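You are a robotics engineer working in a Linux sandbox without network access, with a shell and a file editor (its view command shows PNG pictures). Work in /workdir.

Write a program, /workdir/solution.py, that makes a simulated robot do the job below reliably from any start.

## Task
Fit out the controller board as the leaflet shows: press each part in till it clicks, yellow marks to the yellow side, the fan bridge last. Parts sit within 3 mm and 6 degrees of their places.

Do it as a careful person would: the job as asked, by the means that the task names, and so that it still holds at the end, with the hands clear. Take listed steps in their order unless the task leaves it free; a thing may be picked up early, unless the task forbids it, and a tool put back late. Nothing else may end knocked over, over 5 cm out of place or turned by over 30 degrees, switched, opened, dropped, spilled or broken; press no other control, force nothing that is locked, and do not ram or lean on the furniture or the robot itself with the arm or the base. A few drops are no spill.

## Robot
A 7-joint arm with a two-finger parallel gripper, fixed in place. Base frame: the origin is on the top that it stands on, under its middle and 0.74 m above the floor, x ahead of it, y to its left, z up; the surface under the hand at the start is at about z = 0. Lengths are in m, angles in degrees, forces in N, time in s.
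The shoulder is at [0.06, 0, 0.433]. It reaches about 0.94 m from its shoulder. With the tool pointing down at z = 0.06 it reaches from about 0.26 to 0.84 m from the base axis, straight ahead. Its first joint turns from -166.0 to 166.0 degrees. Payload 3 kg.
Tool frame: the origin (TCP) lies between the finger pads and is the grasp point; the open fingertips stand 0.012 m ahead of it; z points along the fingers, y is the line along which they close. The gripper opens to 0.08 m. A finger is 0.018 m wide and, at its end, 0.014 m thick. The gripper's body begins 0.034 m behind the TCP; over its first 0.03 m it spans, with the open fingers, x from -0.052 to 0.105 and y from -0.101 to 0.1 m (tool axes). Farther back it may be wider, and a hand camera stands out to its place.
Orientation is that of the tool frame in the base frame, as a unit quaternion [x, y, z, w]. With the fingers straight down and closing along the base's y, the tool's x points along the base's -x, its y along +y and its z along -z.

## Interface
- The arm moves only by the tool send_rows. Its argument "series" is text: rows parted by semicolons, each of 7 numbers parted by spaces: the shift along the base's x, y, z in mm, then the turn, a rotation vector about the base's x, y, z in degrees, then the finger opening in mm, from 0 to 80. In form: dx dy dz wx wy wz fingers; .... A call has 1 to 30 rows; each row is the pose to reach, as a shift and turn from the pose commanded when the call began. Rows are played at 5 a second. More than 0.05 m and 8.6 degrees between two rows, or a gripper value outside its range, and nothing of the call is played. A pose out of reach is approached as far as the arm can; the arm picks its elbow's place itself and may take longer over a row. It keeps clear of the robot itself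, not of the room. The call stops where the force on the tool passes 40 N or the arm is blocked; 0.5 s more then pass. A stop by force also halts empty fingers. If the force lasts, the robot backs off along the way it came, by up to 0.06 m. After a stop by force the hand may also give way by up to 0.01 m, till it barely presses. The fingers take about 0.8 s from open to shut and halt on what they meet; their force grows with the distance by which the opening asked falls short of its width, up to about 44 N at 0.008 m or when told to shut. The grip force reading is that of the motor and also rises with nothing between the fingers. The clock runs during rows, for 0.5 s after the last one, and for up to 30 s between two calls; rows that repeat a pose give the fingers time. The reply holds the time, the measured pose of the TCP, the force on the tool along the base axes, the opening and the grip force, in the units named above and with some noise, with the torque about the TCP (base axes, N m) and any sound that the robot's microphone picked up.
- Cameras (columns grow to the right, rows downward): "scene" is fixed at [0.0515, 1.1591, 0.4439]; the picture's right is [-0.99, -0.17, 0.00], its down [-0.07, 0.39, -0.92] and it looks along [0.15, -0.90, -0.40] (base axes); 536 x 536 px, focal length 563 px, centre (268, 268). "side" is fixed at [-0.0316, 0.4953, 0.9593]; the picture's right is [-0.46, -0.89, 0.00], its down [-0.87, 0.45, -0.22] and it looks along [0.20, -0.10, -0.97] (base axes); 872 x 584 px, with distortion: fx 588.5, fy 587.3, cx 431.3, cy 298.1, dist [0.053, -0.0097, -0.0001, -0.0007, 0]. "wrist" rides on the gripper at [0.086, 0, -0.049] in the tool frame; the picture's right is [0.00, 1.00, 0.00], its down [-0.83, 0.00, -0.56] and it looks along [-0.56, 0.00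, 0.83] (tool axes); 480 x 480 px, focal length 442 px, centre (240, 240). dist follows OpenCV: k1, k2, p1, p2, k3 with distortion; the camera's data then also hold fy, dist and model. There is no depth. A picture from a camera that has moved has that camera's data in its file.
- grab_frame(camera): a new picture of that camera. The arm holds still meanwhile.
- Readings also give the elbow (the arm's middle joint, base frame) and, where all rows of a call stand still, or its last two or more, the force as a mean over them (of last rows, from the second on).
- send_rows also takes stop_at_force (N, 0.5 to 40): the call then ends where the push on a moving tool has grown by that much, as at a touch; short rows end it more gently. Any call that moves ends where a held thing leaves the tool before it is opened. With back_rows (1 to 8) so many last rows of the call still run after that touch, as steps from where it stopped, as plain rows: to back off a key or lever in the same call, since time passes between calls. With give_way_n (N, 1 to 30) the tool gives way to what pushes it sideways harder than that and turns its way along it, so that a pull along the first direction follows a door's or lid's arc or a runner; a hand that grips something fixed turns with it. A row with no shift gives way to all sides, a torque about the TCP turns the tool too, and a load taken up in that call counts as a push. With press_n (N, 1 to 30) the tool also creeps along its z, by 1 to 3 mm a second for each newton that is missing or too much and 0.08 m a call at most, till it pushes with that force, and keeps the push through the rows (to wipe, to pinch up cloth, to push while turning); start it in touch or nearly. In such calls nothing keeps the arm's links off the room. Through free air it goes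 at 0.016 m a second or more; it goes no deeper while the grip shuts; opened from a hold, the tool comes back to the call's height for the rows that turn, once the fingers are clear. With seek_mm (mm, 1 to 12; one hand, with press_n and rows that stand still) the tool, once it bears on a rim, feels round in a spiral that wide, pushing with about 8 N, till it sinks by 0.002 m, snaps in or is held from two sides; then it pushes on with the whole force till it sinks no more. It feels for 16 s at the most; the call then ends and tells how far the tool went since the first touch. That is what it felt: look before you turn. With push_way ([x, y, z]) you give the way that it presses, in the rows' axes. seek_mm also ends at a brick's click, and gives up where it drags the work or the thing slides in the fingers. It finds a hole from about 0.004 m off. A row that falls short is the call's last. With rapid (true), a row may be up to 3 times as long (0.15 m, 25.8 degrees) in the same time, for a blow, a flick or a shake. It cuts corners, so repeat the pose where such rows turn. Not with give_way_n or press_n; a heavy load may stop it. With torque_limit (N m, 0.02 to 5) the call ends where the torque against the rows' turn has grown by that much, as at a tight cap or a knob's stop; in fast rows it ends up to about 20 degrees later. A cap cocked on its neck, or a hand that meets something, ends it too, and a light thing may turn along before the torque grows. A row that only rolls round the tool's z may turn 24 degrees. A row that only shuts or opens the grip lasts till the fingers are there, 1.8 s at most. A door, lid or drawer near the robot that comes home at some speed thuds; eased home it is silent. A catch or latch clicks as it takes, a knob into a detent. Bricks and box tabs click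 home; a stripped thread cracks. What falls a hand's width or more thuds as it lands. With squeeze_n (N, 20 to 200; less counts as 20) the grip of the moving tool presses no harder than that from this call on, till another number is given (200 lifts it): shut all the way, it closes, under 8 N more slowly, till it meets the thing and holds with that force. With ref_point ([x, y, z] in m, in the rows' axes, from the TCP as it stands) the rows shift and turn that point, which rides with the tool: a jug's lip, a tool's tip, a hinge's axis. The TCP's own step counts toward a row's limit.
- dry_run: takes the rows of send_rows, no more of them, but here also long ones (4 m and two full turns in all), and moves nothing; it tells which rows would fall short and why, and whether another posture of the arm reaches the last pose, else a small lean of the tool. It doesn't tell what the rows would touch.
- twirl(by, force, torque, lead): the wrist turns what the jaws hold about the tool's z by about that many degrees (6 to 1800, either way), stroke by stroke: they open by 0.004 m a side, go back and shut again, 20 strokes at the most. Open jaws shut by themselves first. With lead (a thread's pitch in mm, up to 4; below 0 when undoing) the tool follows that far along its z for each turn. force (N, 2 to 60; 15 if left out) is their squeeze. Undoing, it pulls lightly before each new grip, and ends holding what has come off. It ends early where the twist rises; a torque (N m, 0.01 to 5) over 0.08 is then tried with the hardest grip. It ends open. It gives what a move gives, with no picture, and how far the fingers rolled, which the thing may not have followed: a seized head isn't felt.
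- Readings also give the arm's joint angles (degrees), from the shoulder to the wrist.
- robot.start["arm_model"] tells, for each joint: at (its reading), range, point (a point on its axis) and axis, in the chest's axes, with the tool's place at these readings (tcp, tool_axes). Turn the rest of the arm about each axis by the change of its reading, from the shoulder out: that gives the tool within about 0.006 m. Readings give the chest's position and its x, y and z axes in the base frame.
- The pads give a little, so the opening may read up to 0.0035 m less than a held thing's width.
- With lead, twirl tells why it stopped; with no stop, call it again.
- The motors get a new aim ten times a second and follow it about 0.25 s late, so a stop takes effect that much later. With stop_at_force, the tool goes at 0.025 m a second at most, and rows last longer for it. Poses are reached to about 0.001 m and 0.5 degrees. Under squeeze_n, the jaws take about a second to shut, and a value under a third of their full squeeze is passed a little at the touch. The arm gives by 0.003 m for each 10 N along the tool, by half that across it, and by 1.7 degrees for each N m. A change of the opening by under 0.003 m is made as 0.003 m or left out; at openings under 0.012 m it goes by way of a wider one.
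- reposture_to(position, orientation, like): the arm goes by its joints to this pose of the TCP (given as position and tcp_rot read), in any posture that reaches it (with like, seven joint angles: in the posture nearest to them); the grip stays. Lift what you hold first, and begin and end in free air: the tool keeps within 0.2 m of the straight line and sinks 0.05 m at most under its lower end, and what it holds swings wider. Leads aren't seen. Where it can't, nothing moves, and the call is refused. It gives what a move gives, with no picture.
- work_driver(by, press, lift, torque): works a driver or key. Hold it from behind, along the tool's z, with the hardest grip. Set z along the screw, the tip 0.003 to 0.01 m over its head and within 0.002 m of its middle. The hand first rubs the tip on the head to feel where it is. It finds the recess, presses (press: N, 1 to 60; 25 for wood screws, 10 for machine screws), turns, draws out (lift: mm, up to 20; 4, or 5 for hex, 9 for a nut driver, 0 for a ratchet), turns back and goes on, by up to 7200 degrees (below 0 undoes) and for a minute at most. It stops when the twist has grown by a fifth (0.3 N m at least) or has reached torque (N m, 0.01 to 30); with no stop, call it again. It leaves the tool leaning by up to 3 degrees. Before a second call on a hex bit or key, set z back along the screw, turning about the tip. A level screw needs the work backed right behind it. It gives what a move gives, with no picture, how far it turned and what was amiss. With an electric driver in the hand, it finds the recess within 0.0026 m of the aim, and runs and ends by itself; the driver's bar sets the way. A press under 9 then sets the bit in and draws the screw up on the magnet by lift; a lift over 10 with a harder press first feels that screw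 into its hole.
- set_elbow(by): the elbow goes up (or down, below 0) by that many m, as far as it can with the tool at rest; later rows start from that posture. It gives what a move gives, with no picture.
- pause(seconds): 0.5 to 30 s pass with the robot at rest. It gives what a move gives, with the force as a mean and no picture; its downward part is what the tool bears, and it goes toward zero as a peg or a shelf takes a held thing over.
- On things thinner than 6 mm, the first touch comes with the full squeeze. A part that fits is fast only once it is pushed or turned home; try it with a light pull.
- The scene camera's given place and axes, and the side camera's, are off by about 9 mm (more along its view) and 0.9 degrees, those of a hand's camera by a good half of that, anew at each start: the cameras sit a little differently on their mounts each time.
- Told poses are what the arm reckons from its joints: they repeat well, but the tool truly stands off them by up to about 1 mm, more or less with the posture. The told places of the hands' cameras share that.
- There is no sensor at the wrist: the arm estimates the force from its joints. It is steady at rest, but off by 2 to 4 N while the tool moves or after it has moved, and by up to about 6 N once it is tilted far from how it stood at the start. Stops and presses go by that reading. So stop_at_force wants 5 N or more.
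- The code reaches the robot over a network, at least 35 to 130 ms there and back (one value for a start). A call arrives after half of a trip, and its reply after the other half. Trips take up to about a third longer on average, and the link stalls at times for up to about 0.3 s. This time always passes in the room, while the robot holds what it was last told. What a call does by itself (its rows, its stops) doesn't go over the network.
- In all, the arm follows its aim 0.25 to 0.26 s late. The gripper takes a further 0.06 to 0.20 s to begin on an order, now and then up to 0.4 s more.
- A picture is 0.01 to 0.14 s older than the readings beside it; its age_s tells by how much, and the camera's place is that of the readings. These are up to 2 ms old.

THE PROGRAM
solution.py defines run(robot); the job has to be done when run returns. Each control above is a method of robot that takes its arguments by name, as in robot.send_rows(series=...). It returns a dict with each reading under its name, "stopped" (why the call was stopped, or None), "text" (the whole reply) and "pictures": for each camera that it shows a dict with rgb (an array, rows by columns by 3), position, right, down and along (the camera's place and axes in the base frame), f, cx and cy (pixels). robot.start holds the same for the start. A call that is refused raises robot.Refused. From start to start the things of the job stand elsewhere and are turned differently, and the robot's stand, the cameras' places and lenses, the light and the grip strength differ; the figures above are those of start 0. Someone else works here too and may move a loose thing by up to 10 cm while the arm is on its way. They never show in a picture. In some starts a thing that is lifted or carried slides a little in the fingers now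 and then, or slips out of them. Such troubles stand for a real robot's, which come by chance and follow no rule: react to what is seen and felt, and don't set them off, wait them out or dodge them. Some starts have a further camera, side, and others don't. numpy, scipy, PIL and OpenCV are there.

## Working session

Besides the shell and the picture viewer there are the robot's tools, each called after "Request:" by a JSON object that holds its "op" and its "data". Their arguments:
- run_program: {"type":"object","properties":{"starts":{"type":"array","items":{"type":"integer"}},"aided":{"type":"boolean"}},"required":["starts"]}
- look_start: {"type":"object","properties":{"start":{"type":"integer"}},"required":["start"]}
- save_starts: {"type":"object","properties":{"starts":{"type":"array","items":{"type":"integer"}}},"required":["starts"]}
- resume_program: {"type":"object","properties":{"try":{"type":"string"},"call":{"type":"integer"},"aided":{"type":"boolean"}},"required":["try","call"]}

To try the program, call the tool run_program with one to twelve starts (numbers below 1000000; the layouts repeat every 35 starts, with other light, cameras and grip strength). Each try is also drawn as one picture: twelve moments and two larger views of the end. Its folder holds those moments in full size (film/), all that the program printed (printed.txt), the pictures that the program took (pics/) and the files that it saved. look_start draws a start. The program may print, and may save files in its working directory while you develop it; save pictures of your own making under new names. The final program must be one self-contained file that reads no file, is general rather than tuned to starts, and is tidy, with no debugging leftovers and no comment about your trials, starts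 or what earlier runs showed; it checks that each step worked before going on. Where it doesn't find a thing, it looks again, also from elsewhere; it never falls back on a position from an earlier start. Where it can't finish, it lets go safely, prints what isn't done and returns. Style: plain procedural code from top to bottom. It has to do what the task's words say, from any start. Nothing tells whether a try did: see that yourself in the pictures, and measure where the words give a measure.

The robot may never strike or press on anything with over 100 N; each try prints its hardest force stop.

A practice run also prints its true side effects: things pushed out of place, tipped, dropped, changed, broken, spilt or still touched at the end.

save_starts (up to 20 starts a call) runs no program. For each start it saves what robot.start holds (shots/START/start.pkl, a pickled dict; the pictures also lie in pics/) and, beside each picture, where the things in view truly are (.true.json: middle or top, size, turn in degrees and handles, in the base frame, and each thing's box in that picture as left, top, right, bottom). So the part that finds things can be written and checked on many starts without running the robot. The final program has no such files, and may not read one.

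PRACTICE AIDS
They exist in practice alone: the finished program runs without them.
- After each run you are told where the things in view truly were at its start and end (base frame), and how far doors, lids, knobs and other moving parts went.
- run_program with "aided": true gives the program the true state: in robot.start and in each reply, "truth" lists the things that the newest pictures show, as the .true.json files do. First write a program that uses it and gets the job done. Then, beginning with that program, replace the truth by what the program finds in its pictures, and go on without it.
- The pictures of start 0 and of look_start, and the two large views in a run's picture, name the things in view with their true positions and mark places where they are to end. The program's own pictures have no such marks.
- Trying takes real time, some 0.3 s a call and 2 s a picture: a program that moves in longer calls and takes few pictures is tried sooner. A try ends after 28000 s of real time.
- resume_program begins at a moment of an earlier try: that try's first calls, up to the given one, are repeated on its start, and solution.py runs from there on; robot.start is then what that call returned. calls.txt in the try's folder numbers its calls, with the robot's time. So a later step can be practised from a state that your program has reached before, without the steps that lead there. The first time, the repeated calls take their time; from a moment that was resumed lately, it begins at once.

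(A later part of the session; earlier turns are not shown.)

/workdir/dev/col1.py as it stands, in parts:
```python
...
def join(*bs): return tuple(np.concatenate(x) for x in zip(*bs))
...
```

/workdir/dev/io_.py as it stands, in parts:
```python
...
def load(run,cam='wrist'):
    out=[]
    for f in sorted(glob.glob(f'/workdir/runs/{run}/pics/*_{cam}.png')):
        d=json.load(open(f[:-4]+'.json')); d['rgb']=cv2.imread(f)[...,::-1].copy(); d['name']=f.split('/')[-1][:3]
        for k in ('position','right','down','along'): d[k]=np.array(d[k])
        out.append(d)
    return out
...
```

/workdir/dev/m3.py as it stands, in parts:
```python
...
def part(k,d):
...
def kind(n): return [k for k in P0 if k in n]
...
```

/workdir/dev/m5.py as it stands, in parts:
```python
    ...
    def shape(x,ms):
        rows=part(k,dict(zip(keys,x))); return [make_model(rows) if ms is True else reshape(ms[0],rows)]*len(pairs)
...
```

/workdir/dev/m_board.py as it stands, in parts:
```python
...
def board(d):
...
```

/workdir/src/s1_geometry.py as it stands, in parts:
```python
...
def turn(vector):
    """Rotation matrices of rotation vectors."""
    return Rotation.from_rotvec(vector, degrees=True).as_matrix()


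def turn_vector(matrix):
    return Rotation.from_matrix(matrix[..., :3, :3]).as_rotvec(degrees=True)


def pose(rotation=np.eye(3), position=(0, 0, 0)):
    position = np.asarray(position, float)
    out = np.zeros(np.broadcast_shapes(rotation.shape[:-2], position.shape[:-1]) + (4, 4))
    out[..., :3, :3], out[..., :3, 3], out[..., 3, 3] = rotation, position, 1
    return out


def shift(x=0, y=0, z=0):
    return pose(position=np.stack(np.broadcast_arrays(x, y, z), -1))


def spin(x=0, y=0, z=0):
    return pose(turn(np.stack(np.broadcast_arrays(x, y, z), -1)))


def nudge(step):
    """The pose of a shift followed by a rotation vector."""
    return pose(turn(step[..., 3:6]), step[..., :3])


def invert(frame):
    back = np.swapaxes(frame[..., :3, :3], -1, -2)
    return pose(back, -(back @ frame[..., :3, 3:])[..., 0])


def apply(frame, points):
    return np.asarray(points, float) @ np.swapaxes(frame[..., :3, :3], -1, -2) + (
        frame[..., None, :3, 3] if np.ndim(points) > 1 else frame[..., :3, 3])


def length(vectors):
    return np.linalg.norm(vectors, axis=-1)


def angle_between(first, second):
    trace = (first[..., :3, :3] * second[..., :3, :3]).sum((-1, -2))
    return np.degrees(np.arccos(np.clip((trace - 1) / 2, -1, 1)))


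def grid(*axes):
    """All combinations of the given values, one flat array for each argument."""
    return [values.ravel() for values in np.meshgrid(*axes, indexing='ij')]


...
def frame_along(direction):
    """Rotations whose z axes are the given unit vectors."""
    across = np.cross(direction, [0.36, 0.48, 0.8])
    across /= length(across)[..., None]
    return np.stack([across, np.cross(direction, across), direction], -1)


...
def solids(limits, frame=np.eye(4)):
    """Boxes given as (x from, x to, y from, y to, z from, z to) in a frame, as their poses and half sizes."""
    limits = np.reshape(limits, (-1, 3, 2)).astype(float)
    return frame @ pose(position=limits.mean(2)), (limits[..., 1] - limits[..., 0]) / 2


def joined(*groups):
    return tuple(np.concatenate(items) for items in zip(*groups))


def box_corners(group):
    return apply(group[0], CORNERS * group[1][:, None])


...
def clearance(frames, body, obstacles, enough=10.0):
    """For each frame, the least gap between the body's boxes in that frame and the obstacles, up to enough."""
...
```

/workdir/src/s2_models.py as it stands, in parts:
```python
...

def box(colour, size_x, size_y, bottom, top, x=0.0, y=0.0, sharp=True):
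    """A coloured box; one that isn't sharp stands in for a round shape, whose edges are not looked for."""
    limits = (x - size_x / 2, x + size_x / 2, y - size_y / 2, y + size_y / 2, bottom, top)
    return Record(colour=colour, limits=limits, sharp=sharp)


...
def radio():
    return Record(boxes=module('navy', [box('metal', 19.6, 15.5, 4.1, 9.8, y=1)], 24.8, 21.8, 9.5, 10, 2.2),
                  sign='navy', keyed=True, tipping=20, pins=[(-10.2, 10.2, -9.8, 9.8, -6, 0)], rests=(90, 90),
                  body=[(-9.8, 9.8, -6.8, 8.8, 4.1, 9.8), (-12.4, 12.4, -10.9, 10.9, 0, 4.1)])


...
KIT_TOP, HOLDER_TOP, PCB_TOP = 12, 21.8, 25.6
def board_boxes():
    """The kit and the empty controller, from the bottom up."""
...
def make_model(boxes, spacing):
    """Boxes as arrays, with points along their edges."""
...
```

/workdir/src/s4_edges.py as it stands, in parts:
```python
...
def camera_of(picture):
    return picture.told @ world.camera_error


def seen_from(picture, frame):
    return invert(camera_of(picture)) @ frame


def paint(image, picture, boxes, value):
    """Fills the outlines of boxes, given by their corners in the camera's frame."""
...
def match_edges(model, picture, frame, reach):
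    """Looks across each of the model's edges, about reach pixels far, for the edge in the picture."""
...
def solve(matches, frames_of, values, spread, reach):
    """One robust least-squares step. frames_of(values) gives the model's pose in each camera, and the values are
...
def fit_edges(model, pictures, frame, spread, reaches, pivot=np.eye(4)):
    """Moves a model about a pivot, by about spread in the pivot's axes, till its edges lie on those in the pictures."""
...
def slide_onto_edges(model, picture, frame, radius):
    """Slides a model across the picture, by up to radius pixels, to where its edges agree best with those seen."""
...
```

View /workdir/pics/a.png

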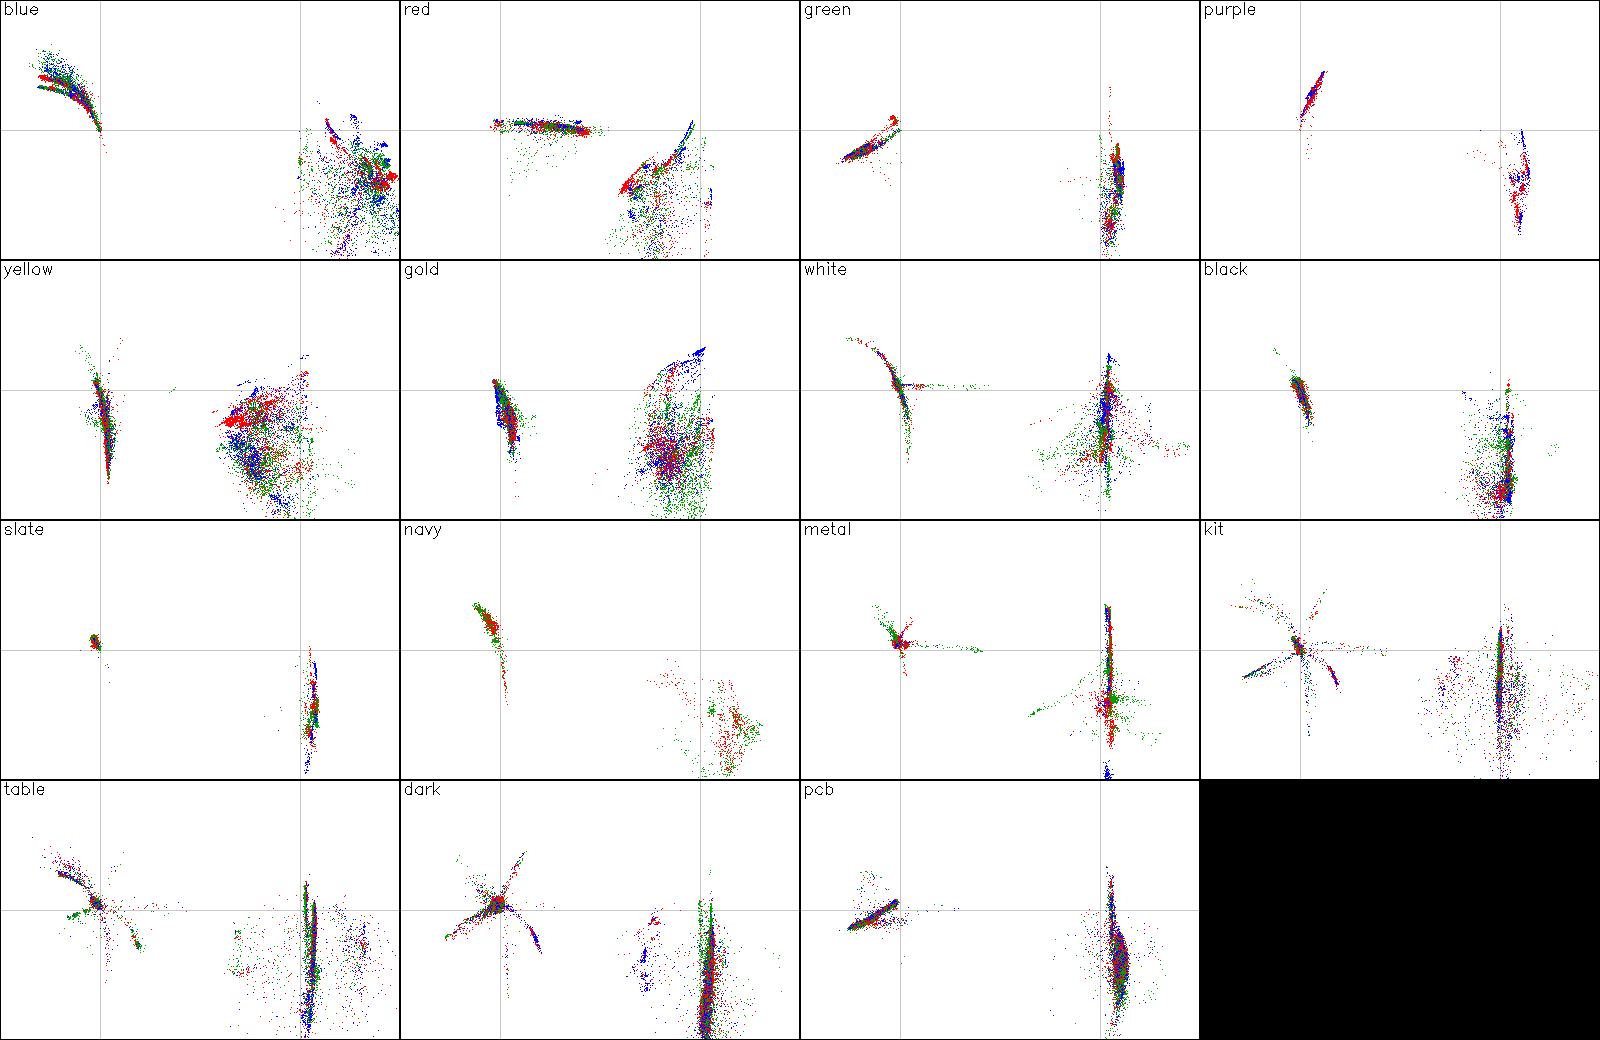

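```bash
cd /workdir/src; python3 - <<'E'
s=open('s2_models.py').read()
s=s.replace('''def box(colour,''','''# Colours relative to the kit's beige: the pale and the full end of each in (log red/green, log blue/green), the
# scatter about that line, and the mean and scatter of log brightness.
COLOURS = {'blue': (-0.17, 0.38, -0.78, 0.72, 0.10, -0.5, 0.6), 'red': (0.25, 0.08, 1.2, 0, 0.06, -0.5, 0.6),
           'green': (-0.3, -0.12, -0.75, -0.38, 0.05, -0.5, 0.5), 'purple': (0.08, 0.3, 0.33, 0.8, 0.05, -0.5, 0.6),
           'orange': (0.3, -0.2, 0.6, -0.58, 0.06, -0.3, 0.5), 'yellow': (0.05, -0.3, 0.13, -1.1, 0.06, -0.4, 0.55),
           'gold': (0.03, -0.15, 0.17, -0.7, 0.07, -0.5, 0.7), 'navy': (-0.1, 0.27, -0.28, 0.58, 0.06, -0.9, 0.4),
           'white': (-0.05, 0.1, 0, 0, 0.05, 0, 0.45), 'black': (-0.05, 0.1, 0, -0.02, 0.05, -1.1, 0.35),
           'slate': (-0.07, 0.13, -0.09, 0.16, 0.025, -0.65, 0.33), 'metal': (-0.06, 0.12, -0.03, 0.08, 0.04, -0.1, 0.7),
           'paper': (-0.04, 0.08, -0.03, 0.06, 0.025, 0.15, 0.25), 'kit': (-0.01, 0.01, 0, -0.01, 0.025, -0.1, 0.33),
           'table': (-0.08, 0.12, -0.09, 0.15, 0.025, -0.1, 0.22), 'dark': (-0.06, 0.13, -0.03, 0.08, 0.035, -0.75, 0.45),
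           'pcb': (-0.2, -0.02, -0.65, -0.24, 0.05, -0.5, 0.4), 'label': (-0.05, 0.1, -0.03, 0.06, 0.04, 0, 0.7)}
COLOUR_NAMES = list(COLOURS)


def box(colour,''',1).replace("sign='navy'","sign='yellow'")
open('s2_models.py','w').write(s)
E
cat > s3_arm.py <<'E'


# --------------------------------------------------------------------------------------------------- arm and obstacles

world = Record()
CAMERA = pose(np.array([[0, 1, 0], [-0.8265, 0, -0.563], [-0.563, 0, 0.8265]]).T, (85.1, 0, -48.4))
HAND_BODY = solids([(-22, 22, -102, 102, -104, -34), (-32, 32, -102, 102, -104, -60), (-53, -20, -19, 19, -95, -46.3),
                    (70, 99.5, -18, 18, -70, -53), (20, 105, -18, 18, -110, -62), (-65, 65, -75, 75, -160, -104),
                    (-58, 58, -58, 58, -290, -160)])
STAND = solids([(-210, 153, -148, 228, 45, 110), (-100, 150, -120, 120, 100, 500)])
TABLE = solids([(-2000, 2000, -2000, 2000, -100, 0)])


def fingers(opening):
    half = opening / 2
    return solids([(-9, 9, half, half + 15, -7, 12), (-9, 9, -half - 15, -half, -7, 12),
                   (-11, 11, half + 5, half + 26, -34, -7), (-11, 11, -half - 26, -half - 5, -34, -7)])


def hand(opening):
    return joined(fingers(opening), HAND_BODY)


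def part_solids(part, frame=None):
    return solids(part.kind.body + part.kind.pins, part.pose if frame is None else frame)


def obstacles(without=None):
    """Everything that the hand has to keep clear of, in the base frame."""
    return joined(TABLE, STAND, *world.furniture, *[part_solids(part) for part in world.parts if part is not without])


def tool_pose(heading, tilt):
    """The tool pointing down with its camera towards the heading, then tilted so that the camera rises."""
    return spin(z=heading) @ spin(180) @ spin(y=tilt)


def forward(joints):
    """Tool poses for rows of joint angles, with the joints' points and axes."""
    arm, frame, points, axes = world.arm, pose(position=np.zeros((len(joints), 3))), [], []
    for angles, point, axis in zip((joints - arm.at).T, arm.points, arm.axes):
        points.append(apply(frame, point))
        axes.append(frame[:, :3, :3] @ axis)
        rotation = turn(angles[:, None] * axis)
        frame = frame @ pose(rotation, point - rotation @ point)
    return frame @ arm.tool, np.stack(points, 1), np.stack(axes, 1)


def inverse(targets):
    """Joint angles for tool poses, with the elbow up as far as the joints allow, and whether each pose is reached."""
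    bearing = np.degrees(np.arctan2(targets[:, 1, 3], targets[:, 0, 3] - world.arm.points[0, 0]))
    heading = np.degrees(np.arctan2(targets[:, 1, 0] + targets[:, 0, 1], targets[:, 0, 0] - targets[:, 1, 1]))
    joints = np.tile([0, 25, 0, 120, 0, 55, 0.0], (len(targets), 1))
    joints[:, 0], joints[:, 6] = bearing, (405 - heading + bearing) % 360 - 225
    low, high = world.arm.range.T + [[5], [-5]]
    for step in range(36):
        frames, points, axes = forward(joints)
        error = np.c_[(targets - frames)[:, :3, 3] / 5, turn_vector(targets @ invert(frames))]
        error *= np.minimum(1, 25 / (length(error)[:, None] + 1e-9))
        slopes = np.concatenate([np.radians(np.cross(axes, frames[:, None, :3, 3] - points)) / 5, axes], 2)
        free = slopes * np.where((joints <= low) | (joints >= high), 0.02, 1)[..., None]
        relax = -0.3 * joints * (np.arange(7) == 2) * (step < 27)
        wanted = error - (relax[..., None] * slopes).sum(1)
        change = free @ np.linalg.solve(np.swapaxes(free, 1, 2) @ slopes + 0.002 * np.eye(6), wanted[..., None])
        joints = np.clip(joints + relax + change[..., 0], low, high)
    return joints, length(error) < 0.1


def forearm_clearance(joints):
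    _, points, _ = forward(joints)
    elbow, wrist = points[:, 3], points[:, 5]
    frames = pose(frame_along((elbow - wrist) / length(elbow - wrist)[:, None]), wrist)
    return clearance(frames, solids([(-65, 65, -65, 65, -65, 300)]), joined(TABLE, *world.furniture))


def reachable(targets):
    """Which tool poses the arm can take without its forearm meeting anything, and its joint angles there."""
    if not len(targets):
        return np.zeros(0, bool), np.zeros((0, 7))
    joints, reached = inverse(targets)
    return reached & (forearm_clearance(joints) > 5), joints


def tool_now():
    return pose(Rotation.from_quat(world.reply['tcp_rot']).as_matrix(), 1000 * np.array(world.reply['position']))


def joints_now():
    return np.array(world.reply['joint angles'])


def rows_text(start, poses, opening):
    rows = np.c_[(poses - start)[:, :3, 3], turn_vector(poses @ invert(start)), np.full(len(poses), opening)]
    return ';'.join(' '.join(f'{value:.3f}' for value in row) for row in rows)


def follow(poses, opening=None, **options):
    """Takes the tool through the poses. False if a call was stopped or fell short."""
    start, world.opening = tool_now(), world.opening if opening is None else opening
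    while len(poses):
        count = min(30, np.argmax(np.r_[angle_between(poses, start) > 170, True]))
        world.reply = world.robot.send_rows(series=rows_text(start, poses[:count], world.opening), **options)
        if world.reply['stopped'] or 'out of reach' in world.reply['text']:
            return False
        start, poses = poses[count - 1], poses[count:]
    return True


def straight(start, end, step=40.0):
    offset, rotation = (end - start)[:3, 3], turn_vector(end @ invert(start))
    count = max(1, int(np.ceil(max(length(offset) / step, length(rotation) / 7.5))))
    share = np.arange(1, count + 1)[:, None] / count
    return pose(turn(share * rotation) @ start[:3, :3], start[:3, 3] + share * offset)


def move(target, step=40.0, opening=None, **options):
    return follow(straight(tool_now(), target, step), opening, **options)


def set_fingers(opening, **options):
    """Moves the fingers with the tool at rest and returns the opening that they come to."""
    follow(np.array([tool_now()] * 2), opening, **options)
    return 1000 * world.reply['gripper_width']


def swing(start, end, first, last):
    """The tool's way from start to end as the joints turn from first to last, no lower than its ends."""
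    share = np.linspace(0, 1, 240)[:, None]
    joints = first + share * (last - first)
    frames = forward(joints)[0]
    frames[:, :3, 3] += (1 - share) * (start - frames[0])[:3, 3]
    frames[:, 2, 3] = np.maximum(frames[:, 2, 3], min(start[2, 3], end[2, 3]))
    effort = np.maximum(length(np.diff(frames[:, :3, 3], axis=0)) / 40, angle_between(frames[1:], frames[:-1]) / 6.8)
    count = max(1, int(np.ceil(effort.sum())))
    index = 1 + np.searchsorted(np.cumsum(effort), effort.sum() * np.arange(1, count) / count)
    return np.concatenate([frames[index], end[None]]), np.concatenate([joints[index], last[None]])


def route(start, first, end, last, body):
    """A clear way between two poses: direct if possible, else raised or by way of a place high over the board."""
    blocks, best = obstacles(world.held), (-np.inf, None)
    for rise, inward in ((0, 0), (50, 0), (80, 0.4), (130, 0.3), (150, 0.7), (220, 1)):
        stops = np.array([start, end])
        stops[:, :3, 3] += inward * (world.board - stops)[:, :3, 3] * [1, 1, 0] + [0, 0, rise]
        stops[:, 2, 3] = np.minimum(stops[:, 2, 3], max(start[2, 3], end[2, 3], 300))
        if rise:
            joints, reached = inverse(stops)
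            joints[:, 6] += 360 * np.round((np.array([first[6], last[6]]) - joints[:, 6]) / 360)
            if not reached.all():
                continue
            legs = [swing(start, stops[0], first, joints[0]), swing(*stops, *joints),
                    swing(stops[1], end, joints[1], last)]
        else:
            legs = [swing(start, end, first, last)]
        poses, joints = joined(*legs)
        gap = min(clearance(poses, body, blocks).min(), forearm_clearance(joints).min())
        if gap > best[0] + 1:
            best = gap, poses
        if gap > 8:
            break
    return best[1]


def travel(target, opening=None):
    """Goes through free air to the target. False if the arm doesn't get there."""
    joints = inverse(target[None])[0][0]
    body = hand(max(world.opening, opening or 0))
    if world.held:
        body = joined(body, part_solids(world.held, world.held.in_hand))
    if follow(route(tool_now(), joints_now(), target, joints, body), opening):
        return True
    if not world.reply['stopped'] or 'blocked' in world.reply['stopped']:
        return repose(target, joints)
    return False


def repose(target, joints):
    """Takes the tool to a pose near by in the planned posture of the arm."""
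    if length((target - tool_now())[:3, 3]) > 150 or angle_between(target, tool_now()) > 60:
        return False
    try:
        world.reply = world.robot.reposture_to(position=list(target[:3, 3] / 1000), like=list(joints),
                                               orientation=list(Rotation.from_matrix(target[:3, :3]).as_quat()))
    except world.robot.Refused:
        return False
    return not world.reply['stopped']


def in_reach(poses):
    """Asks the robot whether it can go through these poses from where it is."""
    return 'would fall short' not in world.robot.dry_run(series=rows_text(tool_now(), poses, world.opening))


def connect(robot):
    model, chest = robot.start['arm_model'], 1000 * np.array(robot.start['chest position'])
    axes = np.array(model['axis'])
    world.arm = Record(at=np.array(model['at']), range=np.array(model['range']), axes=axes / length(axes)[:, None],
                       points=1000 * np.array(model['point']) + chest,
                       tool=pose(Rotation.from_matrix(np.array(model['tool_axes']).T).as_matrix(),
                                 1000 * np.array(model['tcp']) + chest))
    world.robot, world.reply, world.opening = robot, robot.start, 80
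    world.board, world.camera_error, world.furniture, world.parts, world.held = tool_now(), np.eye(4), [], [], None
E
cat > s5_pictures.py <<'E'


# ------------------------------------------------------------------------------------- taking pictures, finding the board

BOARD = make_model(board_boxes(), 2.5)


def read_picture(shot, opening):
    axes = Rotation.from_matrix(np.array([shot['right'], shot['down'], shot['along']]).T).as_matrix()
    picture = Record(told=pose(axes, 1000 * np.array(shot['position'])), focal=shot['f'], evidence=None,
                     centre=np.array([shot['cx'], shot['cy']]) - 0.5, hidden=np.zeros(shot['rgb'].shape[:2], np.uint8),
                     image=cv2.GaussianBlur(shot['rgb'].astype(np.float32), (0, 0), 0.7))
    picture.tool = picture.told @ invert(CAMERA)
    paint(picture.hidden, picture, apply(seen_from(picture, picture.tool), box_corners(fingers(opening))), 1)
    picture.hidden = cv2.dilate(picture.hidden, np.ones((9, 9)), borderValue=1)
    return picture


def take_picture():
    return read_picture(world.robot.grab_frame(camera='wrist')['pictures']['wrist'], 1000 * world.reply['gripper_width'])


def look_at(point, distances, taken=(), apart=30, tilts=(34, 17, 0, 50), headings=np.arange(0, 360, 20), slant=1.0):
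    """A picture of a point from a pose that is quickly reached, looks down steeply (as far as slant asks for that) and
    looks in another direction than the pictures already taken. None if there is no such pose."""
    distance, tilt, heading = grid(distances, tilts, headings)
    poses = pose(position=point) @ tool_pose(heading, tilt) @ pose(CAMERA[:3, :3]) @ shift(z=-distance) @ invert(CAMERA)
    sight = (poses @ CAMERA)[:, :3, 2]
    cost = 3 * slant * abs(tilt - tilts[0]) + 2 * abs(distance - distances[0])
    for picture in taken:
        cost = cost + 12 * np.maximum(0, apart - np.degrees(np.arccos(np.clip(sight @ picture.told[:3, 2], -1, 1))))
    clear = clearance(poses, hand(80), obstacles(), 12) >= 12
    poses, cost = poses[clear], cost[clear]
    able, joints = reachable(poses)
    cost = cost + abs(joints - joints_now()).max(1, initial=0) + 2 * np.maximum(0, abs(joints[:, 2]) - 15)
    for index in np.nonzero(able)[0][np.argsort(cost[able])][:9:2]:
        if travel(poses[index], 80):
            return take_picture()
    return None


def on_level(picture, pixels, height):
    """Where the rays through these pixels meet a level plane."""
    camera = camera_of(picture)
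    rays = np.c_[(pixels - picture.centre) / picture.focal, np.ones(len(pixels))] @ camera[:3, :3].T
    return camera[:3, 3] + rays * (height - camera[2, 3]) / np.minimum(rays[:, 2:], -0.05)


def green_patches(picture):
    """Large green patches as they would lie at the controller's height: middle, heading and sizes, largest first."""
    red, green, blue = np.moveaxis(cv2.blur(picture.image, (3, 3)) + 8, 2, 0)
    mask = ((green > 1.2 * red) & (green > 1.03 * blue)).astype(np.uint8)
    outlines = cv2.findContours(cv2.morphologyEx(mask, cv2.MORPH_CLOSE, np.ones((5, 5))), cv2.RETR_EXTERNAL,
                                cv2.CHAIN_APPROX_SIMPLE)[0]
    patches = []
    for outline in sorted(outlines, key=cv2.contourArea, reverse=True)[:4]:
        middle, size, heading = cv2.minAreaRect(on_level(picture, outline[:, 0], PCB_TOP)[:, :2].astype(np.float32))
        if min(size) > 30 and 250 < length(middle) < 900:
            patches.append(Record(middle=np.r_[middle, 0], heading=heading + 90 * (size[1] > size[0]),
                                  misfit=abs(max(size) - 204) + abs(min(size) - 126)))
    return sorted(patches, key=lambda patch: patch.misfit)


def board_in(picture, guess, radius=24):
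    """The board's pose as this one picture shows it, and the quality of the fit."""
    guess = slide_onto_edges(BOARD, picture, guess, radius)
    return fit_edges(BOARD, [picture], guess, [6, 6, 6, 1, 1, 1.5], [4, 3, 2, 1.5, 1])


def find_board():
    """Looks down from high up, ever farther to both sides, till the controller is recognised. Gives that picture."""
    start = np.degrees(np.arctan2(*tool_now()[1::-1, 3]))
    move(shift(z=max(0, 340 - tool_now()[2, 3])) @ tool_now())
    bearings = np.clip(start, -60, 60) + np.array([0, 40, -40, 80, -80, 120, -120])
    for radius, bearing in zip(*grid((480, 620), bearings[abs(bearings) < 130])):
        picture = look_at(turn([0, 0, bearing]) @ [radius, 0, 0], (480,), tilts=(34, 25), slant=5)
        for _ in range(3):
            patches = green_patches(picture) if picture else []
            if not patches:
                break
            if patches[0].misfit < 25:
                fits = [board_in(picture, pose(turn([0, 0, patches[0].heading + way]), patches[0].middle), 10)
                        for way in (0, 180)]
                frame, quality = max(fits, key=lambda fit: fit[1])
                if quality > 0.25:
                    world.board = frame
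                    return picture
            if length((patches[0].middle - picture.told[:3, 3])[:2]) < 30:
                break
            picture = look_at(patches[0].middle, (480,), tilts=(34, 25), slant=5)
    return None


def calibrate(picture, matches):
    """Adds a picture of the board to those matched so far, and finds from them all how the camera really sits on the
    hand and where the board lies."""
    frame, quality = board_in(picture, world.board)
    if quality < 0.2:
        return
    matches.append(match_edges(BOARD, picture, seen_from(picture, frame), 1))
    level = pose(turn([0, 0, turn_vector(world.board)[2]]), world.board[:3, 3] * [1, 1, 0])
    values = np.r_[world.camera_error[:3, 3], turn_vector(world.camera_error), np.zeros(6)]
    for reach in (40, 20, 8, 3, 1.5, 1):
        values, _ = solve(matches, lambda v: [invert(m.picture.told @ nudge(v)) @ level @ nudge(v[6:]) for m in matches],
                          values, [6, 6, 6, 0.6, 0.6, 0.6, 20, 20, 0.3, 0.05, 0.05, 3], reach)
    world.camera_error, world.board = nudge(values), level @ nudge(values[6:])


def board_solids():
    limits = [item.limits for item in board_boxes() if item.colour not in ('black', 'yellow', 'label')]
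    return solids(limits, world.board)


def overview():
    """Overlapping pictures of the kit and the table round it, from its nearer end on."""
    points = apply(world.board, [(x, 20, 0) for x in (-330, -200, -70, 60, 190, 300)])
    if length(points[-1] - tool_now()[:3, 3]) < length(points[0] - tool_now()[:3, 3]):
        points = points[::-1]
    headings = turn_vector(world.board)[2] + np.array([0, 90, 180, 270, 20, 70, 110, 160, 200, 250, 290, 340])
    pictures = [look_at(point, (400, 360, 320), tilts=(34, 22, 46, 10), headings=headings, slant=3) for point in points]
    return [picture for picture in pictures if picture]


def learn_scene():
    """Finds the board and calibrates the camera on it. Gives the pictures of the overview, or None."""
    matches, picture = [], find_board()
    if not picture:
        return None
    calibrate(picture, matches)
    world.furniture = [board_solids(), leaflet_solids(world.board @ shift(y=150), 320)]
    pictures, close = overview(), []
    for _ in range(3):
        picture = look_at(apply(world.board, (0, 0, PCB_TOP)), (210,), close, 55, tilts=(0,))
        close += [picture] if picture else []
    for picture in pictures + close:
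        calibrate(picture, matches)
    world.furniture[0] = board_solids()
    return pictures if len(matches) > 3 else None


def leaflet_solids(foot, half_width):
    return solids([(-half_width, half_width, 0, 200, 0, 285)], foot @ spin(-19))
E
cd ../dev; cat > e7.py <<'E'


def run(robot):
    import pickle, time
    np.set_printoptions(precision=2, suppress=True)
    connect(robot); t = time.process_time()
    pictures = learn_scene()
    print('ok' if pictures else 'FAILED', len(pictures or []), world.camera_error[:3, 3], turn_vector(world.camera_error), world.board[:3, 3], turn_vector(world.board), 'cpu %.0f' % (time.process_time() - t))
    pickle.dump(dict(error=world.camera_error, board=world.board, told=[p.told for p in pictures or []]), open('scene.pkl', 'wb'))
E
cat > mock.py <<'E'
import sys,pickle,runpy,numpy as np,types
G=runpy.run_path('/workdir/solution.py'); G=G['run'].__globals__
st=pickle.load(open('/workdir/shots/0/start.pkl','rb'))
class M:
    Refused=Exception
    def __init__(s): s.start=st; s.n=0
    def send_rows(s,series,**k):
        r=np.array([x.split() for x in series.split(';')],float); T=G['tool_now']()
        P=G['pose'](G['turn'](r[:,3:6])@T[:3,:3],T[:3,3]+r[:,:3]); A=np.concatenate([T[None],P])
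        assert len(r)<=30 and G['length'](np.diff(A[:,:3,3],axis=0)).max()<50 and G['angle_between'](A[1:],A[:-1]).max()<8.6
        q,ok=G['inverse'](P); print(len(r),ok.all(),P[-1,:3,3].round(),q[-1].round())
        return {'position':P[-1,:3,3]/1000,'tcp_rot':G['Rotation'].from_matrix(P[-1,:3,:3]).as_quat(),'stopped':None,'joint angles':q[-1],'text':'','gripper_width':r[-1,6]/1000}
    def grab_frame(s,camera):
        from io_ import load
        s.n+=1; return {'pictures':{'wrist':load('010_start0')[[2,1,3,4,5,6,7,8,9,10,11][s.n-1]]}}
G['run'](M())
E
cat ../src/s[1-5]*.py e7.py > ../solution.py; python3 mock.py
```

```text
1 True [359. 291. 340.] [ 44. -15.   0. 150.  -0.  45.  44.]
8 True [405. 275. 392.] [ 27.  -8.   0. 134.  33.  72.  51.]
7 True [304.  51. 312.] [  3. -22.  -0. 159.  13.  75.  16.]
3 True [305. 161. 312.] [ 21. -18.  -0. 156.  23.  70.  28.]
4 True [305. 291. 312.] [ 38.  -7.   0. 146.  32.  65.  38.]
4 True [306. 421. 312.] [ 50.   6.   0. 130.  36.  62.  47.]
4 True [306. 551. 312.] [ 57.  22.   0. 108.  37.  64.  56.]
4 True [307. 681. 312.] [62. 42.  0. 77. 36. 71. 68.]
10 True [230. 395. 151.] [ 85.  18. -14. 149.  17.  15. 114.]
15 True [221. 345. 151.] [ 65.  13.  -0. 158.  -0.   9.  25.]
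18 True [277. 355. 151.] [  59.   16.   -0.  152.   -0.   12. -101.]
ok 6 [-3.48  3.93 -6.59] [-0.27  0.24 -0.24] [240.74 369.3   -0.03] [ -0.01  -0.08 -90.02] cpu 9
```

```bash
cd /workdir; awk '/^---/{n=$2} /relay/{print n,$0}' all.txt | awk '{printf "%s:z%s,t%s ",$1,$6,$11}' | tr -d ']'; echo; awk '/^---/{n=$2; next} !/leaflet|board|bridge/{t=$(NF-2); if(t>2&&t!=90&&(t<101||t>106)) print n,$2,$3,t,$(NF-1)}' all.txt | tr '\n' ';' | tr -d '[,'
```

```text
0:z0.02,t90 1:z0.02,t90 2:z0.03,t0 3:z0.03,t0 4:z0.02,t90 5:z0.02,t90 6:z0.03,t0 7:z0.03,t0 8:z0.02,t90 9:z0.02,t90 10:z0.02,t90 11:z0.02,t90 12:z0.02,t90 13:z0.02,t90 14:z0.02,t90 15:z0.02,t90 16:z0.02,t90 17:z0.02,t90 18:z0.02,t90 19:z0.02,t90 20:z0.02,t90 21:z0.02,t90 22:z0.02,t90 23:z0.02,t90 24:z0.02,t90 25:z0.008,t90 26:z0.02,t90 27:z0.012,t58 28:z0.02,t90 29:z0.02,t90 30:z0.02,t90 31:z0.03,t2 32:z0.018,t122 33:z0.02,t90 34:z0.02,t90 
2 stepper driver 180 0.0;2 stepper driver 92 0.0;3 stepper driver 62 -0.001;3 stepper driver 64 -0.001;4 stepper driver 180 0.0;5 stepper driver 180 0.0;6 stepper driver 94 -0.001;6 stepper driver 94 -0.001;7 stepper driver 94 -0.001;8 stepper driver 94 -0.001;8 stepper driver 180 0.0;9 stepper driver 94 -0.001;9 terminal plug 118 0.0;10 stepper driver 94 -0.001;10 stepper driver 94 -0.001;11 stepper driver 94 -0.001;11 stepper driver 110 -0.004;12 stepper driver 180 0.0;12 stepper driver 180 0.0;13 blade fuse 113 0.0;14 stepper driver 94 -0.001;14 stepper driver 180 0.0;15 stepper driver 94 -0.001;16 stepper driver 107 0.008;16 stepper driver 94 -0.001;16 stepper driver 94 -0.001;17 stepper driver 62 -0.001;17 stepper driver 180 0.0;19 stepper driver 94 -0.001;19 stepper driver 94 -0.001;20 stepper driver 94 -0.001;20 stepper driver 180 0.0;21 stepper driver 94 -0.001;22 stepper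 driver 180 0.0;22 stepper driver 94 -0.001;22 radio module 14 0.011;23 radio module 8 0.012;24 stepper driver 180 0.0;25 stepper driver 180 0.0;26 stepper driver 94 -0.001;27 stepper driver 180 0.0;27 stepper driver 94 -0.001;27 relay 0.293 58 -0.003;28 stepper driver 180 0.0;30 stepper driver 94 -0.001;30 stepper driver 126 -0.003;30 stepper driver 180 0.0;31 stepper driver 94 -0.001;31 stepper driver 94 -0.001;32 relay 0.315 122 0.0;
```

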